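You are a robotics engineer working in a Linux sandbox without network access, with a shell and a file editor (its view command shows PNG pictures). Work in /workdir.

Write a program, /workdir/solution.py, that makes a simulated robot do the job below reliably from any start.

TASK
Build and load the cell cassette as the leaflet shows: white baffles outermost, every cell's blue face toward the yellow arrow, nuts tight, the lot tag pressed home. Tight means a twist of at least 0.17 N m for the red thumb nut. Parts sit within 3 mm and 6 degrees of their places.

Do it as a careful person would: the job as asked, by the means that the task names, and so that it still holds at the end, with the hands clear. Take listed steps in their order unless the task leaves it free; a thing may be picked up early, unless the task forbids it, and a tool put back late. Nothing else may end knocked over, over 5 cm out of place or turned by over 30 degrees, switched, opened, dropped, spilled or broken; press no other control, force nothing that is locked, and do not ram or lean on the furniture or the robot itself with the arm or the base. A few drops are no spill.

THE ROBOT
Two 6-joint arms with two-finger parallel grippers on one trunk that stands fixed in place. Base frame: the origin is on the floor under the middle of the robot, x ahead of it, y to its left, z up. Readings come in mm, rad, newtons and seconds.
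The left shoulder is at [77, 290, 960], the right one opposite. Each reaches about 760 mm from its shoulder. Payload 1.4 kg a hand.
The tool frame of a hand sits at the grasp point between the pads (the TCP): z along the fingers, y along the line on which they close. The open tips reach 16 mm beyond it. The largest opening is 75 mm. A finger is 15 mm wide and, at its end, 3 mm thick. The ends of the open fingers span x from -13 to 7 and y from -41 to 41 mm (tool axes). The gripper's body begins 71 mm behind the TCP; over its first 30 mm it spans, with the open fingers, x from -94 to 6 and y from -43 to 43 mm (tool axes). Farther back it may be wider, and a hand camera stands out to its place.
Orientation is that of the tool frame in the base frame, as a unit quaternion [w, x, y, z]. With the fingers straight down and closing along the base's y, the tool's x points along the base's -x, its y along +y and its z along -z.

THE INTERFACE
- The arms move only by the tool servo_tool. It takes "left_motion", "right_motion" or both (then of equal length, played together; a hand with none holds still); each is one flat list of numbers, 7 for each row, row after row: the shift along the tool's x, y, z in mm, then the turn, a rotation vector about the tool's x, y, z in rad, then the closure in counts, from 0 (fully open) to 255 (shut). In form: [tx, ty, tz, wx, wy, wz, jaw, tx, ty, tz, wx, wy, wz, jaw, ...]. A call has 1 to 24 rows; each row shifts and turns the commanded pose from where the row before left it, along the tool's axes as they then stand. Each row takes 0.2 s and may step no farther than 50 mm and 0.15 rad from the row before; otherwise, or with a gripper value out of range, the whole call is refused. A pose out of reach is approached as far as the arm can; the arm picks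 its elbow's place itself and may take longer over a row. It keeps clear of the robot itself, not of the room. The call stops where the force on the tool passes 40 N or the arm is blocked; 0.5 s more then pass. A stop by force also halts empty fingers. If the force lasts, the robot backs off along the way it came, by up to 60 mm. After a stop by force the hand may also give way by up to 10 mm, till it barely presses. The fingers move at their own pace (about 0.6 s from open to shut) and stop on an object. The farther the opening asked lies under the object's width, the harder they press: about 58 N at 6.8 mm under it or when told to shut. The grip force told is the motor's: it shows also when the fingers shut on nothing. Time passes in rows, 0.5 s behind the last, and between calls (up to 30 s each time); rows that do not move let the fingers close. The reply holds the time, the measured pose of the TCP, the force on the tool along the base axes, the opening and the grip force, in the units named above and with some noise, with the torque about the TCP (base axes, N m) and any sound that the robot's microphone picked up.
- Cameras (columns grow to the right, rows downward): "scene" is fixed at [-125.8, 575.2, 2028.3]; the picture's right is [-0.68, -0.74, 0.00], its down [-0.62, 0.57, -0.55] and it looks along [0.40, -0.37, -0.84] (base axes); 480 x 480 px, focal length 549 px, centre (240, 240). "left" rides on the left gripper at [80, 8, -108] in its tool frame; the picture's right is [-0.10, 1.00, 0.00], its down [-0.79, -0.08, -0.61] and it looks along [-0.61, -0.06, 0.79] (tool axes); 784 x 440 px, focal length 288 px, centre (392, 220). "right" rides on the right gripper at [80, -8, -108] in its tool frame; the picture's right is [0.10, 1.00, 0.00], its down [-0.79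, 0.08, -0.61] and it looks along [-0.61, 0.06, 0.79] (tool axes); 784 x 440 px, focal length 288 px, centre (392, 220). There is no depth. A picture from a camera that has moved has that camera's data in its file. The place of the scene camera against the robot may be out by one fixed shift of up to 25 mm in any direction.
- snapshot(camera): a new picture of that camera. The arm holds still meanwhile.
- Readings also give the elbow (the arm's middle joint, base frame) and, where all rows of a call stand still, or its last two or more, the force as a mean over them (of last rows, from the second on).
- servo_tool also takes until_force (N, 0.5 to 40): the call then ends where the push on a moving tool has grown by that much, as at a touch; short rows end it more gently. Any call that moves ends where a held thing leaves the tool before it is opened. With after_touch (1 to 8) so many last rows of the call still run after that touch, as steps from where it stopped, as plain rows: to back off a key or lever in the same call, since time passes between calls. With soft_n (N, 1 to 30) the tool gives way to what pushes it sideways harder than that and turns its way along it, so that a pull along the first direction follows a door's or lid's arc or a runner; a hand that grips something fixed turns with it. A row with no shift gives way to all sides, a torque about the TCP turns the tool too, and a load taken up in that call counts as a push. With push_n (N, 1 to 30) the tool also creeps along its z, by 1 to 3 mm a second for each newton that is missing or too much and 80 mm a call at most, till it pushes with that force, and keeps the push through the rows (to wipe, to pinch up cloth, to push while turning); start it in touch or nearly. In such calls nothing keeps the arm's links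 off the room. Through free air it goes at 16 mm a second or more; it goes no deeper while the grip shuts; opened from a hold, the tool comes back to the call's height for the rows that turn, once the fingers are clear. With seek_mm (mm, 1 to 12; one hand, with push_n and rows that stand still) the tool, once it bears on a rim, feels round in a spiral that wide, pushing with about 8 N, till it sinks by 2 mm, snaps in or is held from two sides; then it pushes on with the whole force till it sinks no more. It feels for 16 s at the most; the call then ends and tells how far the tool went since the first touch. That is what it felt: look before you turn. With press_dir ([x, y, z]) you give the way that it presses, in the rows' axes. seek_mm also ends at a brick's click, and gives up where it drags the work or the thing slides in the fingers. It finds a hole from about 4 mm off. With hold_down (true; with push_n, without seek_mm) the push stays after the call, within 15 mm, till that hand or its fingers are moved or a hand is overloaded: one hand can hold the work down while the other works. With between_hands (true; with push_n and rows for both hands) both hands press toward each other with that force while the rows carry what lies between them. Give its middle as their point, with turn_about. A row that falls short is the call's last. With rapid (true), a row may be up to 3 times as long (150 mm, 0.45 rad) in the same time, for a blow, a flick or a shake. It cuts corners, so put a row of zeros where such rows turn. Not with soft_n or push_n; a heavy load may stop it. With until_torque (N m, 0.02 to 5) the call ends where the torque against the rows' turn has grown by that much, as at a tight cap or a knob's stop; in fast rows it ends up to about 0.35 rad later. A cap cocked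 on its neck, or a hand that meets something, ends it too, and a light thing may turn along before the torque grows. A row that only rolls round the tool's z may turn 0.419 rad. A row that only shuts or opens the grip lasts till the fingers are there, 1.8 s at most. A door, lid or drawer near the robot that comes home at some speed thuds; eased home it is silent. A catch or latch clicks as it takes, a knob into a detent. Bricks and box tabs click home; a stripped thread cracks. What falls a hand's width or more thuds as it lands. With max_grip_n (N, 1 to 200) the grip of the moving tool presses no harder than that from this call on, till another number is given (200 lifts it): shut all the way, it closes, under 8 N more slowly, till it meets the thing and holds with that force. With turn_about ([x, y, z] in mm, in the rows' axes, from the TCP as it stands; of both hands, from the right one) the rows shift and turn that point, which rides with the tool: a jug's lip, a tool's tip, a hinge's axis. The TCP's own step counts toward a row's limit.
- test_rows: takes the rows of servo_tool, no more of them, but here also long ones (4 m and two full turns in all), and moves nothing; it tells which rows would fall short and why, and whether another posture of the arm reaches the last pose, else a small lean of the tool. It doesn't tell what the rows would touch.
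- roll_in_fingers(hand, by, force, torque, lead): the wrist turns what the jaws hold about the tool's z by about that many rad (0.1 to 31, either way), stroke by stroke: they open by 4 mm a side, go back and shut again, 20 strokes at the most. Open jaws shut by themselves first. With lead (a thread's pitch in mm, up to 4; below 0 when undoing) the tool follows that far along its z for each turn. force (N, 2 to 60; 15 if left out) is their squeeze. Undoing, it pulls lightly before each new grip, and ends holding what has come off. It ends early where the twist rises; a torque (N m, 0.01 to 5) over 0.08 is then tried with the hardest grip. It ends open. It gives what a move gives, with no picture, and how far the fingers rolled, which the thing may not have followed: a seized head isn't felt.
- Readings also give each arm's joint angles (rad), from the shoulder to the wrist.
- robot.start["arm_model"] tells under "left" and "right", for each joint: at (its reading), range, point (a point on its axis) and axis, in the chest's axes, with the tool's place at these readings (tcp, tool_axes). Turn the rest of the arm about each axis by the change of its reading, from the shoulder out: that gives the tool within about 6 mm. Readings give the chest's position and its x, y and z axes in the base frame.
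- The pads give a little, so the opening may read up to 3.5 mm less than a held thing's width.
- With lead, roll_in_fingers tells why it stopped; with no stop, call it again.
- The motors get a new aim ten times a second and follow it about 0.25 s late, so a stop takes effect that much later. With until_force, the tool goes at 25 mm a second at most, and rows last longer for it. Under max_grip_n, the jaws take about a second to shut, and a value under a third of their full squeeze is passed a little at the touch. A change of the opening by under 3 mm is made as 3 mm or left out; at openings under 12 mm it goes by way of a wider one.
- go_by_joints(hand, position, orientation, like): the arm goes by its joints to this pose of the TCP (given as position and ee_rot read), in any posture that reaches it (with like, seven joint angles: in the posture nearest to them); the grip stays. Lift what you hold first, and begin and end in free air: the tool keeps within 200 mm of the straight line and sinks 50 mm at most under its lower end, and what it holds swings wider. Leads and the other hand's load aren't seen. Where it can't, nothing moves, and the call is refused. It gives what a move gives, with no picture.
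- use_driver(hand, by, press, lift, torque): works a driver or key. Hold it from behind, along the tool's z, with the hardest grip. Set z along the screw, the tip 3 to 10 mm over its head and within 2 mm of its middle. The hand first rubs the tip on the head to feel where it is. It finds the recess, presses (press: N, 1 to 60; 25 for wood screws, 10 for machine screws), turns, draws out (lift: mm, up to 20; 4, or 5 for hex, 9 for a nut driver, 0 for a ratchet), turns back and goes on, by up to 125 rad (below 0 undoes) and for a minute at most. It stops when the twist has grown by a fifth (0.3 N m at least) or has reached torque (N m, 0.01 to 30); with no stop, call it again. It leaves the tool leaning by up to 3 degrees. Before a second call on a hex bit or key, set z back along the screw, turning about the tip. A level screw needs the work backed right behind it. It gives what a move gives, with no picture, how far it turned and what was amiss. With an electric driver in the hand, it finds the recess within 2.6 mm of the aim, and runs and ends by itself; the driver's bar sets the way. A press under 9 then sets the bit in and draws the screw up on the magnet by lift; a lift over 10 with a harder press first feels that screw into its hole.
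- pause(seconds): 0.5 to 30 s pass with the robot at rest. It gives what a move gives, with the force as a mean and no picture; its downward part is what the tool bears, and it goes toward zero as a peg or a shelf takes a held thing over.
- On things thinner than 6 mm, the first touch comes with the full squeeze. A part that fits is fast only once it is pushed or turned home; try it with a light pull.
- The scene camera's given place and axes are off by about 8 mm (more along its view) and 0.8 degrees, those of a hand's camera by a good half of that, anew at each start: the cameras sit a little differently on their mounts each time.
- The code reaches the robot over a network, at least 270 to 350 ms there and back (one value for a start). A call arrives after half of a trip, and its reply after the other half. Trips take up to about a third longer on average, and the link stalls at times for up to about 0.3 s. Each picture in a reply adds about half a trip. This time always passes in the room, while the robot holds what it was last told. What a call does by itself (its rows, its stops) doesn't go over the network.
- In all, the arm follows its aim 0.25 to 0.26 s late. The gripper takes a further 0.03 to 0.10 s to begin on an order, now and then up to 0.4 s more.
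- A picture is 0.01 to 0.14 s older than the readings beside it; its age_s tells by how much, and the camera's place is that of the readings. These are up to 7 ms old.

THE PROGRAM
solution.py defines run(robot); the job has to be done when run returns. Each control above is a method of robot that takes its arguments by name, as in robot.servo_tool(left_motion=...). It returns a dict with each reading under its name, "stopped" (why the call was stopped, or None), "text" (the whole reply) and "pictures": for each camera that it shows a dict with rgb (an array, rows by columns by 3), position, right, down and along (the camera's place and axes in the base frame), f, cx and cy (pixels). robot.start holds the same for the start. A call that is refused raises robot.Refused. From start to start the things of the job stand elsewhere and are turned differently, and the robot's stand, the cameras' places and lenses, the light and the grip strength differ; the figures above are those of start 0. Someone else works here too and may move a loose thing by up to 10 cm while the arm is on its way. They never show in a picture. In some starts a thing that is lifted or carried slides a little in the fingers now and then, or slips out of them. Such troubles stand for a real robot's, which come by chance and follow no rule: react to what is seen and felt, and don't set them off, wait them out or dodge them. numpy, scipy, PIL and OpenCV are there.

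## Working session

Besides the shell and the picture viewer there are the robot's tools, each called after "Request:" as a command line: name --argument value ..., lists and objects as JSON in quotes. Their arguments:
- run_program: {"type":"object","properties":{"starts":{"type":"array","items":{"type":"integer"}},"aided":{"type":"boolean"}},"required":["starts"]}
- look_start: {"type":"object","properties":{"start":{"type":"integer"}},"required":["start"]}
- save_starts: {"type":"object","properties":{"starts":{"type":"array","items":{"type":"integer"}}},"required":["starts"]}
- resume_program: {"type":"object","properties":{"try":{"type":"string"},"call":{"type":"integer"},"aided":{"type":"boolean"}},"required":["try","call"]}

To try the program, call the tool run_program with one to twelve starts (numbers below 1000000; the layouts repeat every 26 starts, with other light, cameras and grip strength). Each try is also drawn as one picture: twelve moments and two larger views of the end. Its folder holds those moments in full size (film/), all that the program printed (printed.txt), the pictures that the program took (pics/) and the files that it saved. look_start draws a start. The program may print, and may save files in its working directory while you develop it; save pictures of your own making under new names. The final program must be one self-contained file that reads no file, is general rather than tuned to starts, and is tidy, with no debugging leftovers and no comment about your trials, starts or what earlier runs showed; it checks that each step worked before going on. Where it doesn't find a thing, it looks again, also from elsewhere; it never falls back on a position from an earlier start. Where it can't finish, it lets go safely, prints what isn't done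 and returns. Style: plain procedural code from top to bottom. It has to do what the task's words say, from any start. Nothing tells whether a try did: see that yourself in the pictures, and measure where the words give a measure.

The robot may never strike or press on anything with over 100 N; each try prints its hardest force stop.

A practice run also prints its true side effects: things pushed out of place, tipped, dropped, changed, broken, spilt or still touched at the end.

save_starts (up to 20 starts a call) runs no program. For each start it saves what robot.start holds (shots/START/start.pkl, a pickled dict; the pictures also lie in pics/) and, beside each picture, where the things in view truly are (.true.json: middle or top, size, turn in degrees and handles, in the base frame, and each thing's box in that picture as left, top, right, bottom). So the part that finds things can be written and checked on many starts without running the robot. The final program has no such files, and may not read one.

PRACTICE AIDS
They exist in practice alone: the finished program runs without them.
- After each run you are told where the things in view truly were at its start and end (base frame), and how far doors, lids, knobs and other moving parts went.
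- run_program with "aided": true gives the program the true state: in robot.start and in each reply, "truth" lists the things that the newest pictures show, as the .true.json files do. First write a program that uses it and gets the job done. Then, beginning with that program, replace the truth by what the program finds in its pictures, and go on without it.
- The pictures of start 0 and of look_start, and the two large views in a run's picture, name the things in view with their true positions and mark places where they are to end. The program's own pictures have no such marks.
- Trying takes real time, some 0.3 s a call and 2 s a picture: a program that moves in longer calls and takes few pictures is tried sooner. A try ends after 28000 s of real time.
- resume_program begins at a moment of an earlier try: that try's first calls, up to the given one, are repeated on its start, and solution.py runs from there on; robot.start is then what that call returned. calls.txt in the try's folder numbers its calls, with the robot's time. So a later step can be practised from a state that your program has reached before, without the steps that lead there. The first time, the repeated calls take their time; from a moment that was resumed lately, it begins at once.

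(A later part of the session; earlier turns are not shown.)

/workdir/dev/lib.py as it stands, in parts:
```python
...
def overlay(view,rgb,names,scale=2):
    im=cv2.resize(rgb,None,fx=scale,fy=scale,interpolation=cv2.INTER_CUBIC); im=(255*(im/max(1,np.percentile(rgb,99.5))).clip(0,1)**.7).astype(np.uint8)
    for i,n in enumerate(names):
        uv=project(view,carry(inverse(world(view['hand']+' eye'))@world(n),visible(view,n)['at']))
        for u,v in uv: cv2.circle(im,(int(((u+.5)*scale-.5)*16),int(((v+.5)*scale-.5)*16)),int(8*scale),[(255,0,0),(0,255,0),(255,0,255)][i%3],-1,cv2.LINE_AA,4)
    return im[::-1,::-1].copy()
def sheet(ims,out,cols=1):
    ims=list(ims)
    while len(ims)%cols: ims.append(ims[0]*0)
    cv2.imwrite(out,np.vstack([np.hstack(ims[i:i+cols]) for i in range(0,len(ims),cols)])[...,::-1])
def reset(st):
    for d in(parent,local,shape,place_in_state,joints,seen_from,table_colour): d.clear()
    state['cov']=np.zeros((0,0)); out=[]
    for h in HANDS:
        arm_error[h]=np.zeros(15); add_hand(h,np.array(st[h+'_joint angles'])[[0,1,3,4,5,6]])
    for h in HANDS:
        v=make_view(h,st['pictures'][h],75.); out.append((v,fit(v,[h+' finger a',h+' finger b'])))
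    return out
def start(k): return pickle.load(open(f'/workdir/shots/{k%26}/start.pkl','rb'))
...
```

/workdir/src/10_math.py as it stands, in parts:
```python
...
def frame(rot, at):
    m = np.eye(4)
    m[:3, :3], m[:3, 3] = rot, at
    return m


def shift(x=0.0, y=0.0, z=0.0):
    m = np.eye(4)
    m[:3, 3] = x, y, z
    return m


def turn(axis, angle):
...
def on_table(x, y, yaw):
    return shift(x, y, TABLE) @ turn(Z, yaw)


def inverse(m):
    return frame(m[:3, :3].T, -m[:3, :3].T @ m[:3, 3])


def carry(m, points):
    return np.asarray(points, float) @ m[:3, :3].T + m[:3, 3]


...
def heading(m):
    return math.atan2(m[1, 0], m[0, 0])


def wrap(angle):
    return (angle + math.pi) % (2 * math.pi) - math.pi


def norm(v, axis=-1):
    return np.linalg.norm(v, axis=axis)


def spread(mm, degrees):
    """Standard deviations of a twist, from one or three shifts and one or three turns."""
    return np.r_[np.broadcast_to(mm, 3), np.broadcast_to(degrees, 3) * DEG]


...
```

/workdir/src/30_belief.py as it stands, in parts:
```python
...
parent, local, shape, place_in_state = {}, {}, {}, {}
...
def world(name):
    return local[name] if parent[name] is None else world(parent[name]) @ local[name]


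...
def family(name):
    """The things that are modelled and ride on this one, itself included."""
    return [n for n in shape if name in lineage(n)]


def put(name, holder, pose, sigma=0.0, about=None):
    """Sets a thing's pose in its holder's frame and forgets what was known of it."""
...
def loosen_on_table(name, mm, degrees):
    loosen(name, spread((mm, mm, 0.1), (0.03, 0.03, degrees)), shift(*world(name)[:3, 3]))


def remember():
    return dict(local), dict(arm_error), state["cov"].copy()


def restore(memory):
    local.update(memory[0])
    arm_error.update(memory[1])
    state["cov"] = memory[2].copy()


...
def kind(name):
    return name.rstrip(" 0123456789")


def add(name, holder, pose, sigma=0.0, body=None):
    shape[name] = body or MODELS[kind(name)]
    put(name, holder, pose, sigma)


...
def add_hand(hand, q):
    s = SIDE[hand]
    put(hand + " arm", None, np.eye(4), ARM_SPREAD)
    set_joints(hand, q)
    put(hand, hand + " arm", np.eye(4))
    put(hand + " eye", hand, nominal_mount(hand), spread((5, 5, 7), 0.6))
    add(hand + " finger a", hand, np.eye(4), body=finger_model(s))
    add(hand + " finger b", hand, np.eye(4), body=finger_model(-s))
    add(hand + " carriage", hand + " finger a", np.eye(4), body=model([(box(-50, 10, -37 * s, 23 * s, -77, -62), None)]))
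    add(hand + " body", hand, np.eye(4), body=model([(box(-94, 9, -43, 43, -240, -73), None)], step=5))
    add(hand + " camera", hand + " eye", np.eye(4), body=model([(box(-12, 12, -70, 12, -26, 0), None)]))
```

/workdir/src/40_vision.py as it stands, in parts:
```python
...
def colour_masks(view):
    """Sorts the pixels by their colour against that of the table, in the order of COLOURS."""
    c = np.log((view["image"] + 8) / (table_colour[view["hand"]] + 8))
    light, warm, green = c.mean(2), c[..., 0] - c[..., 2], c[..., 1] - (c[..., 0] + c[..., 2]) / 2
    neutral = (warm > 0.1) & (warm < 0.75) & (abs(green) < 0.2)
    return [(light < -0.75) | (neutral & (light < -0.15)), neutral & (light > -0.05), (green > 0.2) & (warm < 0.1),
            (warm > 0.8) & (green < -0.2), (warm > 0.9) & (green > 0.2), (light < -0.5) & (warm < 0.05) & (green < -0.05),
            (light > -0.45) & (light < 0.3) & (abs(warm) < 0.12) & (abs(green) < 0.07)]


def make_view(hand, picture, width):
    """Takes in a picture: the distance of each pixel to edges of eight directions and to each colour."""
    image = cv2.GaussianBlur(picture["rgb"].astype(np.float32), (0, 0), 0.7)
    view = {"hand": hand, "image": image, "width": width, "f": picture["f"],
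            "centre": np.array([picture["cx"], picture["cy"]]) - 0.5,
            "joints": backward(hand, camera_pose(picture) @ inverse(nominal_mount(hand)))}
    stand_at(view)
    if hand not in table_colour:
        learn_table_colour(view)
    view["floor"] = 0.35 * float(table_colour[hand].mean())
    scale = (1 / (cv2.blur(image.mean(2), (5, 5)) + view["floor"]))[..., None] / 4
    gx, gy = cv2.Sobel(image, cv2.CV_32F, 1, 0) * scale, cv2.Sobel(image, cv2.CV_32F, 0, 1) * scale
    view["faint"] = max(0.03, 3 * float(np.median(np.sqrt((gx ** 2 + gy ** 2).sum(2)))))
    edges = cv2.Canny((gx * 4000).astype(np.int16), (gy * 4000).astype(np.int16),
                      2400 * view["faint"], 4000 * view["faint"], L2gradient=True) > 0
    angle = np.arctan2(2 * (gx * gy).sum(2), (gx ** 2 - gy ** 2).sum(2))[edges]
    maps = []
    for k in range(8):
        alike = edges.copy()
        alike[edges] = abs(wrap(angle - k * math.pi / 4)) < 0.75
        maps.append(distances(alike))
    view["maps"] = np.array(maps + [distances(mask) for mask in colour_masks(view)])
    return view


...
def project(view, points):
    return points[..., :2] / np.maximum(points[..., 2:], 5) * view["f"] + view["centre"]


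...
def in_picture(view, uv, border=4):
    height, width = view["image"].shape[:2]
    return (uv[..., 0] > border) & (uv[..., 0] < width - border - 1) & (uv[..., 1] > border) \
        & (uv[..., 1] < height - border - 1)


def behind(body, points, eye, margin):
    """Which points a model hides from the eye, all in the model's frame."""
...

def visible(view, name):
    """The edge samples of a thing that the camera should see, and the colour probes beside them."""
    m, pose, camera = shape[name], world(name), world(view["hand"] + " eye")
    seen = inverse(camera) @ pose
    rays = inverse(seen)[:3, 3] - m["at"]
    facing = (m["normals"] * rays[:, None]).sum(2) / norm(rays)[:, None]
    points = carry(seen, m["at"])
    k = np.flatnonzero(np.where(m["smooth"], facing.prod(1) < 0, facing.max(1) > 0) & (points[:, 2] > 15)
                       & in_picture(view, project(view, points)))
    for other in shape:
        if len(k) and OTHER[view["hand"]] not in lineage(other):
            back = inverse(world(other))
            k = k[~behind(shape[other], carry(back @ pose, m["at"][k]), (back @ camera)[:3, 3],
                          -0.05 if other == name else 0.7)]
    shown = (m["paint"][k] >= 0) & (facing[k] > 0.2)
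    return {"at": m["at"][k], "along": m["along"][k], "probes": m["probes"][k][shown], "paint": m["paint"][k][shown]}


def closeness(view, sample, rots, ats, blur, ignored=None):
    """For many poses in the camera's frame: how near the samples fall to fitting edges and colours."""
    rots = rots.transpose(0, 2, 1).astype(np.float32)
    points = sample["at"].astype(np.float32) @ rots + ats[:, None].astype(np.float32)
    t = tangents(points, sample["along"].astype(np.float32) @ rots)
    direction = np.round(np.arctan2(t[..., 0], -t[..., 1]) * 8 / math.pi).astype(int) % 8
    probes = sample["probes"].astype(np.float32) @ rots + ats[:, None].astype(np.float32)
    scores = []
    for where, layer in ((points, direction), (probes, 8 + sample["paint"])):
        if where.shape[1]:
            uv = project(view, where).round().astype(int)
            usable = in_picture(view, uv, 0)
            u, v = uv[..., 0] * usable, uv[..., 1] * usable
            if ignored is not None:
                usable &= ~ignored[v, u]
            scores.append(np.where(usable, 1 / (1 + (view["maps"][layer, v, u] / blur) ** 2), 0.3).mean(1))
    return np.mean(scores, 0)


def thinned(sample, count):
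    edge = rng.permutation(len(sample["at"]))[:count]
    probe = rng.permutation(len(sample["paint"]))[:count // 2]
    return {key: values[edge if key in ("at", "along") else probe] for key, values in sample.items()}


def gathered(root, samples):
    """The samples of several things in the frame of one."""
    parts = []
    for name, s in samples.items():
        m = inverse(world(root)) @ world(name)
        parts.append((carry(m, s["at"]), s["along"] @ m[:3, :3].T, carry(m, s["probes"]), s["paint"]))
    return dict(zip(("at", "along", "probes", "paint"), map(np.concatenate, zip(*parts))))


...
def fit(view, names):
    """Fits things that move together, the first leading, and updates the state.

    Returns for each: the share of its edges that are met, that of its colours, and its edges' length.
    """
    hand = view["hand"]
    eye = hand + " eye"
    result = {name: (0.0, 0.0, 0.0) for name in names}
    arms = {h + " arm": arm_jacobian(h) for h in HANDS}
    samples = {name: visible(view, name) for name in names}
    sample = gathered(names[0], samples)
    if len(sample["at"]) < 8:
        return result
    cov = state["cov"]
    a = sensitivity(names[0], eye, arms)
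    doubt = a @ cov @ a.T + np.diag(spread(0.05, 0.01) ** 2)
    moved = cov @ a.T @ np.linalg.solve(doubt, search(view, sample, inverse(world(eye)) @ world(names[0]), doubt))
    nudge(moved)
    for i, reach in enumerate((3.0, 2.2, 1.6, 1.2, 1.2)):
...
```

View /workdir/v/m.png

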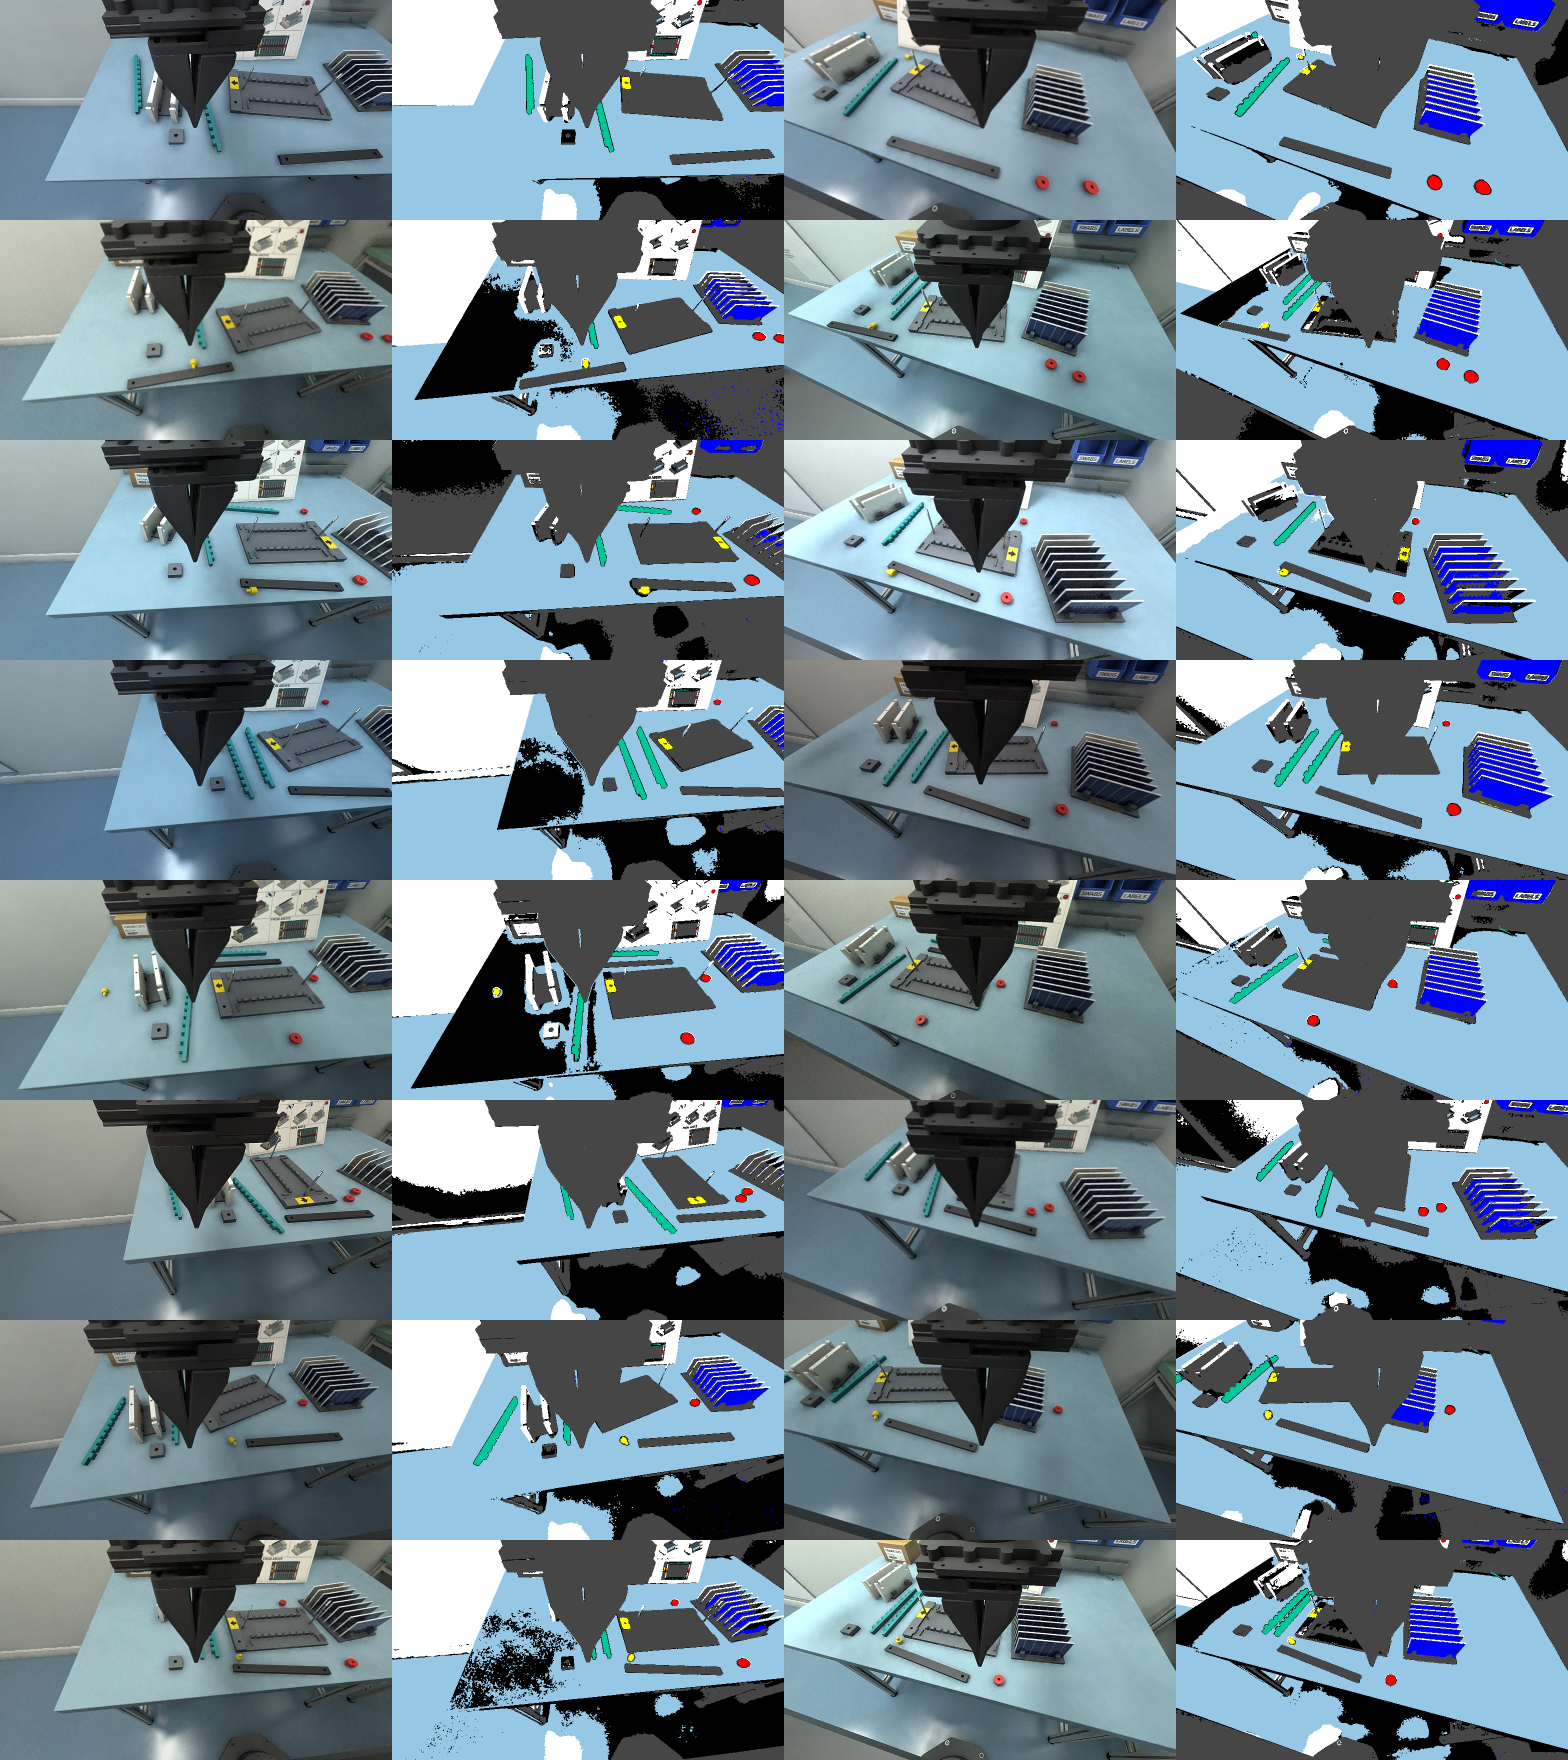

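```bash
cd /workdir && python3 - <<'E'
s=open('src/30_belief.py').read()
s=s.replace('box(-12, 12, -70, 12, -26, 0)','box(-12, 12, -70, 12, -26, -2)')
open('src/30_belief.py','w').write(s)
s=open('src/40_vision.py').read()
a=s.index('    neutral = (warm > 0.1)'); b=s.index('def make_view')
s=s[:a]+'''    bare = (abs(warm) < 0.12) & (abs(green) < 0.07) & (light > -0.6)
    nearby = [cv2.blur(cv2.blur(layer.astype(np.float32), (81, 81)), (81, 81)) for layer in (light * bare, bare)]
    light = light - nearby[0] / (nearby[1] + 0.01)
    neutral = (warm > 0.1) & (warm < 0.75) & (abs(green) < 0.2)
    return [(light < -0.75) | (neutral & (light < -0.08)), neutral & (light > -0.08), (green > 0.2) & (warm < 0.1),
            (warm > 0.8) & (green < -0.2), (warm > 0.9) & (green > 0.2),
            (light < -0.4) & (warm < 0.05) & (green < -0.05), bare]


'''+s[b:]
a=s.index('def visible'); b=s.index('def closeness')
s=s[:a]+'''def exposed(name, eye, blockers, view=None):
    """The edge samples of a thing that show from the point eye, and the colour probes beside them."""
    m, pose = shape[name], world(name)
    rays = carry(inverse(pose), eye) - m["at"]
    facing = (m["normals"] * rays[:, None]).sum(2) / norm(rays)[:, None]
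    k = np.flatnonzero(np.where(m["smooth"], facing.prod(1) < 0, facing.max(1) > 0))
    if view:
        points = carry(inverse(world(view["hand"] + " eye")) @ pose, m["at"][k])
        k = k[(points[:, 2] > 15) & in_picture(view, project(view, points))]
    for other in blockers:
        if len(k):
            back = inverse(world(other))
            k = k[~behind(shape[other], carry(back @ pose, m["at"][k]), carry(back, eye),
                          -0.05 if other == name else 0.7)]
    shown = (m["paint"][k] >= 0) & (facing[k] > 0.2)
    return {"at": m["at"][k], "along": m["along"][k], "probes": m["probes"][k][shown], "paint": m["paint"][k][shown]}


def visible(view, name):
    return exposed(name, world(view["hand"] + " eye")[:3, 3], shape, view)


'''+s[b:]
open('src/40_vision.py','w').write(s)
E
cat > src/45_find.py <<'E'


# ---------------------------------------------------------------- finding things on the table

LYING = {"tag": shift(z=8.3) @ turn(Y, math.pi / 2) @ shift(z=-6.5)}
PLATES = [f"cell {k}" for k in range(1, 8)] + ["baffle 1", "baffle 2"]
CONTENTS = {"rack": {name: shift(PITCH * (k - 4), 0, 8) for k, name in enumerate(PLATES)},
            "stand": {"end plate 1": shift(-27, 0, 8), "end plate 2": shift(27, 0, 8)}}
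THINGS = ["base", "rack", "stand", "comb 1", "comb 2", "bar", "nut 1", "nut 2", "tag", "block"]


def rating(result):
    """The agreement of edges and colours over several things, and the length of their edges in pixels."""
    edges, colours, length = np.array(list(result.values())).T
    return (edges + colours) @ length / (2 * length.sum() + 1e-6), length.sum()


def confirm(view, names, least=0.6):
    """Fits things and keeps the result only if it is good. Returns None if too little of them shows."""
    memory = remember()
    quality, length = rating(fit(view, names))
    if quality < least or length < 25:
        restore(memory)
    return None if length < 25 else quality >= least


def taken_pixels(view, but):
    """The part of the picture that known things and the hands take up."""
    mask = np.zeros(view["image"].shape[:2], np.uint8)
    for name in set(shape) - set(but):
        for solid in shape[name]["solids"]:
            points = carry(inverse(world(view["hand"] + " eye")) @ world(name), solid)
            if points[:, 2].min() > 5:
                cv2.fillConvexPoly(mask, cv2.convexHull(project(view, points).round().astype(np.int32)), 1)
    return cv2.dilate(mask, np.ones((3, 3))) > 0


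def table_points(view, uv, height):
    """Where the rays through these pixels meet the level planes at these heights."""
    camera = world(view["hand"] + " eye")
    rays = np.c_[(uv - view["centre"]) / view["f"], np.ones(len(uv))] @ camera[:3, :3].T
    return camera[:3, 3] + rays * ((height - camera[2, 3]) / np.minimum(rays[:, 2], -1e-3))[:, None]


def likely_places(view, sample, taken):
    """The few places (x, y, yaw) on the table at which the samples best explain the free pixels."""
    back = inverse(world(view["hand"] + " eye"))
    places = []
    for colour in np.unique(sample["paint"]):
        pixels = np.argwhere((view["maps"][8 + colour] == 0) & ~taken)[:, ::-1]
        probes = sample["probes"][sample["paint"] == colour]
        probes = probes[rng.integers(len(probes), size=len(pixels))]
        at = table_points(view, pixels, TABLE + probes[:, 2])
        k = np.flatnonzero((at[:, 0] > 200) & (at[:, 0] < 800) & (abs(at[:, 1]) < 750))
        if len(k) > 5:
            k, yaw = rng.choice(k, 3000), rng.uniform(-math.pi, math.pi, 3000)
            off = (probes[k, 0] + 1j * probes[k, 1]) * np.exp(1j * yaw)
            places.append(np.c_[at[k, 0] - off.real, at[k, 1] - off.imag, yaw])
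    if not places:
        return []
    places, sample = np.concatenate(places), thinned(sample, 160)
    radius = norm(sample["at"][:, :2]).max()
    size = max(0.06 * radius, 2.5)
    for count in (40, 24, 12, 8, 5):
        rots = back[:3, :3] @ Rotation.from_rotvec(np.outer(places[:, 2], UP)).as_matrix()
        ats = carry(back, np.c_[places[:, :2], np.full(len(places), TABLE)])
        score, best = closeness(view, sample, rots, ats, max(1.5, 0.6 * size), taken), []
        while len(best) < count and score.max() > 0:
            best.append(places[score.argmax()])
            apart = norm(places[:, :2] - best[-1][:2]) + radius * abs(wrap(places[:, 2] - best[-1][2]))
            score[apart < 6 + 0.08 * radius] = 0
        places = np.repeat(best, 60, 0)
        places[np.arange(len(places)) % 60 > 0] += rng.normal(size=(59 * len(best), 3)) * (size, size, size / radius)
        size *= 0.65
    return best


def stands_free(view, name):
    """The share of bare table among the free pixels just round a thing."""
    outline = taken_pixels(view, set(shape) - set(family(name))).astype(np.uint8)
    ring = (cv2.dilate(outline, np.ones((9, 9))) > cv2.dilate(outline, np.ones((5, 5)))) & ~taken_pixels(view, ())
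    return (view["maps"][8 + COLOURS.index("table")][ring] < 1.2).mean() if ring.any() else 0.0


def find(view, name):
    """Searches the whole picture for a thing on the table, together with what it holds."""
    known, memory, holder = name in shape, remember(), parent.get(name)
    if not known:
        add(name, None, np.eye(4))
        for part, pose in CONTENTS.get(name, {}).items():
            add(part, name, pose, spread((0.3, 1.5, 0.2), (0.1, 0.7, 0.3)))
    names = [name] + [n for n in family(name) if n != name]
    rest = LYING.get(kind(name), np.eye(4))
    put(name, None, rest)
    sample = gathered(np.eye(4), {n: exposed(n, (0, 0, 1e6), names) for n in names})
    whole = norm(sample["along"]).sum()
    doubt = 3.0 if len(set(THINGS) & set(shape)) > 1 else 15.0
    fresh, best = remember(), (0.0, None)
    for x, y, yaw in likely_places(view, sample, taken_pixels(view, names)):
        restore(fresh)
        put(name, None, on_table(x, y, yaw) @ rest)
        loosen_on_table(name, doubt, 200 / norm(sample["at"][:, :2]).max() + doubt / 5)
        quality, length = rating(fit(view, names))
        share = length / whole * norm(world(name)[:3, 3] - world(view["hand"] + " eye")[:3, 3]) / view["f"]
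        free = stands_free(view, name)
        note("find", name, x, y, yaw / DEG, quality, share, free)
        if quality > max(best[0], 0.7) and share > 0.4 and free > 0.6:
            best = quality, remember()
    if best[1]:
        restore(best[1])
    elif known:
        parent[name] = holder
        restore(memory)
    else:
        restore(fresh)
        for n in names:
            del shape[n]
    return bool(best[1])


def take_in(view):
    """Sets the camera by the known things in its picture, the clearest first. Returns what was confirmed."""
    roots = [name for name in shape if parent[name] is None]
    eye = world(view["hand"] + " eye")[:3, 3]
    size = {name: len(visible(view, name)["at"]) / norm(world(name)[:3, 3] - eye) for name in roots}
    return {name: confirm(view, [name] + [n for n in family(name) if n != name])
            for name in sorted(roots, key=size.get, reverse=True)}
E
python3 - <<'E'
s=open('/workdir/src/40_vision.py').read()
s=s.replace('''def gathered(root, samples):
    """The samples of several things in the frame of one."""''','''def gathered(pose, samples):
    """The samples of several things in one frame."""''').replace('m = inverse(world(root)) @ world(name)','m = inverse(pose) @ world(name)').replace('sample = gathered(names[0], samples)','sample = gathered(world(names[0]), samples)')
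open('/workdir/src/40_vision.py','w').write(s)
E
cat >> dev/lib.py <<'E'
VERB=0
def note(*a):
    if VERB: print(*[round(float(x),2) if isinstance(x,(float,np.floating)) else x for x in a])
E
cat > t9.py <<'E'
exec(open('dev/lib.py').read())
ims=[]; VERB=int(sys.argv[1])
for k in map(int,sys.argv[2:]):
    o=reset(start(k)); print(k,[round(x[0],2) for v,r in o for x in r.values()])
    S=pickle.load(open(f'runs/012_start{k}/log.pkl','rb'))
    for i in (2,3,1,0,6,7,5,4):
        t0=time.time(); s=S[i]; v=make_view(s['cam'],s,0.); r=take_in(v); got=[]
        for n in THINGS:
            if n not in shape and (n=='base' or 'base' in shape) and find(v,n): got.append(n)
        print(i,'bad',[n for n in r if r[n]==False],'found',got,round(time.time()-t0,1))
        if i in(1,6): ims.append(overlay(v,s['rgb'],[n for n in shape if n.split()[0] not in HANDS],1))
    print({n:(*world(n)[:2,3].round().astype(int).tolist(),round(heading(world(n))/DEG)) for n in THINGS if n in shape})
    print([(t['name'][:8],*t['centre'][:2],t['yaw']) for t in s['truth'] if t['name'][:4] not in('half',)])
sheet(ims,'v/m.png',2)
E
python3 t9.py 1 0
```

```text
0 [np.float64(0.92), np.float64(0.79), np.float64(0.83), np.float64(0.72)]
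find base 566.04 -375.99 147.02 0.69 1.0 0.32
find base 500.14 11.71 -97.87 0.94 0.51 1.0
find base 551.87 -367.63 149.0 0.67 0.95 0.38
find base 572.31 -386.92 -33.55 0.66 0.96 0.37
find base 591.44 -395.22 -37.45 0.68 0.97 0.38
find rack 500.33 -273.87 177.89 0.99 0.87 1.0
find rack 521.75 -272.83 -182.08 0.99 0.87 1.0
find rack 499.83 -260.1 -180.07 0.99 0.87 1.0
find rack 477.91 -266.82 -2.66 0.99 0.87 1.0
find rack 522.65 -271.11 -2.91 0.99 0.87 1.0
find stand 475.86 375.7 -95.5 0.98 1.13 0.9
find stand 476.63 376.02 84.38 0.98 1.13 0.9
find stand 482.61 377.28 -91.45 0.98 1.13 0.9
find stand 859.48 348.93 108.12 0.63 0.52 0.04
find stand 463.7 377.11 83.18 0.98 1.13 0.91
find comb 1 430.21 262.94 5.04 0.91 0.89 1.0
find comb 1 408.62 261.65 5.2 0.79 0.92 0.97
find comb 1 450.44 264.98 4.99 0.83 0.86 0.92
find comb 1 473.7 267.05 4.81 0.75 0.83 0.91
find comb 1 462.51 263.2 2.44 0.83 0.86 0.92
find comb 2 576.75 477.85 7.22 0.59 0.35 0.99
find comb 2 574.36 477.31 -171.31 0.72 0.38 1.0
find comb 2 548.52 473.07 8.91 0.68 0.27 0.99
find comb 2 565.24 473.82 9.49 0.6 0.33 0.99
find comb 2 595.21 480.73 -171.92 0.54 0.47 1.0
find bar 276.51 -20.47 89.45 0.99 1.57 1.0
find bar 275.78 -21.47 -90.74 0.99 1.57 1.0
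find bar 718.0 -675.75 124.23 0.81 1.02 0.23
find bar 716.5 -673.23 -56.06 0.81 1.02 0.24
find bar 737.07 -678.67 125.16 0.81 1.2 0.24
find nut 1 279.94 -237.41 -38.96 1.0 2.13 1.0
find nut 1 280.0 -237.08 141.36 1.0 2.13 1.0
find nut 1 297.43 -334.43 16.39 0.96 2.42 1.0
find nut 1 279.98 -237.2 192.97 0.98 2.16 1.0
find nut 1 297.32 -334.5 -160.26 0.98 2.42 1.0
find nut 2 297.5 -334.28 60.18 0.96 2.42 1.0
find nut 2 297.38 -334.57 -103.04 0.97 2.42 1.0
find nut 2 297.59 -334.56 -148.09 0.97 2.42 1.0
find nut 2 297.61 -334.67 166.09 0.96 2.42 1.0
find nut 2 297.37 -334.7 133.47 0.97 2.42 1.0
find tag 574.26 236.35 -115.19 0.91 0.9 1.0
find tag 570.16 242.14 158.92 0.67 0.89 1.0
find tag 578.14 236.54 -100.22 0.9 0.89 1.0
find tag 570.91 242.54 181.94 0.67 0.84 0.97
find tag 571.95 235.92 -134.77 0.85 0.91 1.0
find block 350.83 351.69 86.01 0.99 2.31 1.0
find block 350.65 351.61 -4.05 0.99 2.31 1.0
find block 719.83 -746.67 -96.65 0.83 2.74 0.0
find block 751.55 198.75 -55.1 0.83 1.03 0.16
find block 717.97 -747.15 90.28 0.82 2.74 0.0
2 bad [] found ['base', 'rack', 'stand', 'comb 1', 'bar', 'nut 1', 'nut 2', 'tag', 'block'] 7.4
find comb 2 545.64 475.97 189.13 0.95 0.67 1.0
find comb 2 568.27 479.31 -170.13 0.8 0.8 1.0
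find comb 2 589.34 483.41 -170.52 0.69 0.93 1.0
find comb 2 611.04 487.21 -170.32 0.61 1.06 1.0
find comb 2 567.15 484.84 -175.05 0.8 0.8 1.0
3 bad [] found ['comb 2'] 1.0
1 bad [] found [] 0.4
0 bad [] found [] 0.5
6 bad [] found [] 0.8
7 bad [] found [] 0.3
5 bad [] found [] 0.4
4 bad ['comb 2'] found [] 0.5
{'base': (474, 34, -98), 'rack': (503, -259, 179), 'stand': (469, 378, 86), 'comb 1': (424, 264, 6), 'comb 2': (541, 478, -170), 'bar': (276, -22, 90), 'nut 1': (283, -239, -42), 'nut 2': (302, -337, -143), 'tag': (575, 247, 100), 'block': (344, 352, -2)}
[('cassette', 483.0, 70.0, -96.0), ('end plat', 465.0, 427.0, -92.0), ('side com', 423.0, 285.0, 8.0), ('end plat', 463.0, 373.0, -92.0), ('side com', 532.0, 502.0, -168.0), ('baffle p', 587.0, -232.0, -89.0), ('baffle p', 609.0, -232.0, -89.0), ('locking ', 285.0, -7.0, -87.0), ('red thum', 323.0, -318.0, -87.0)]
```

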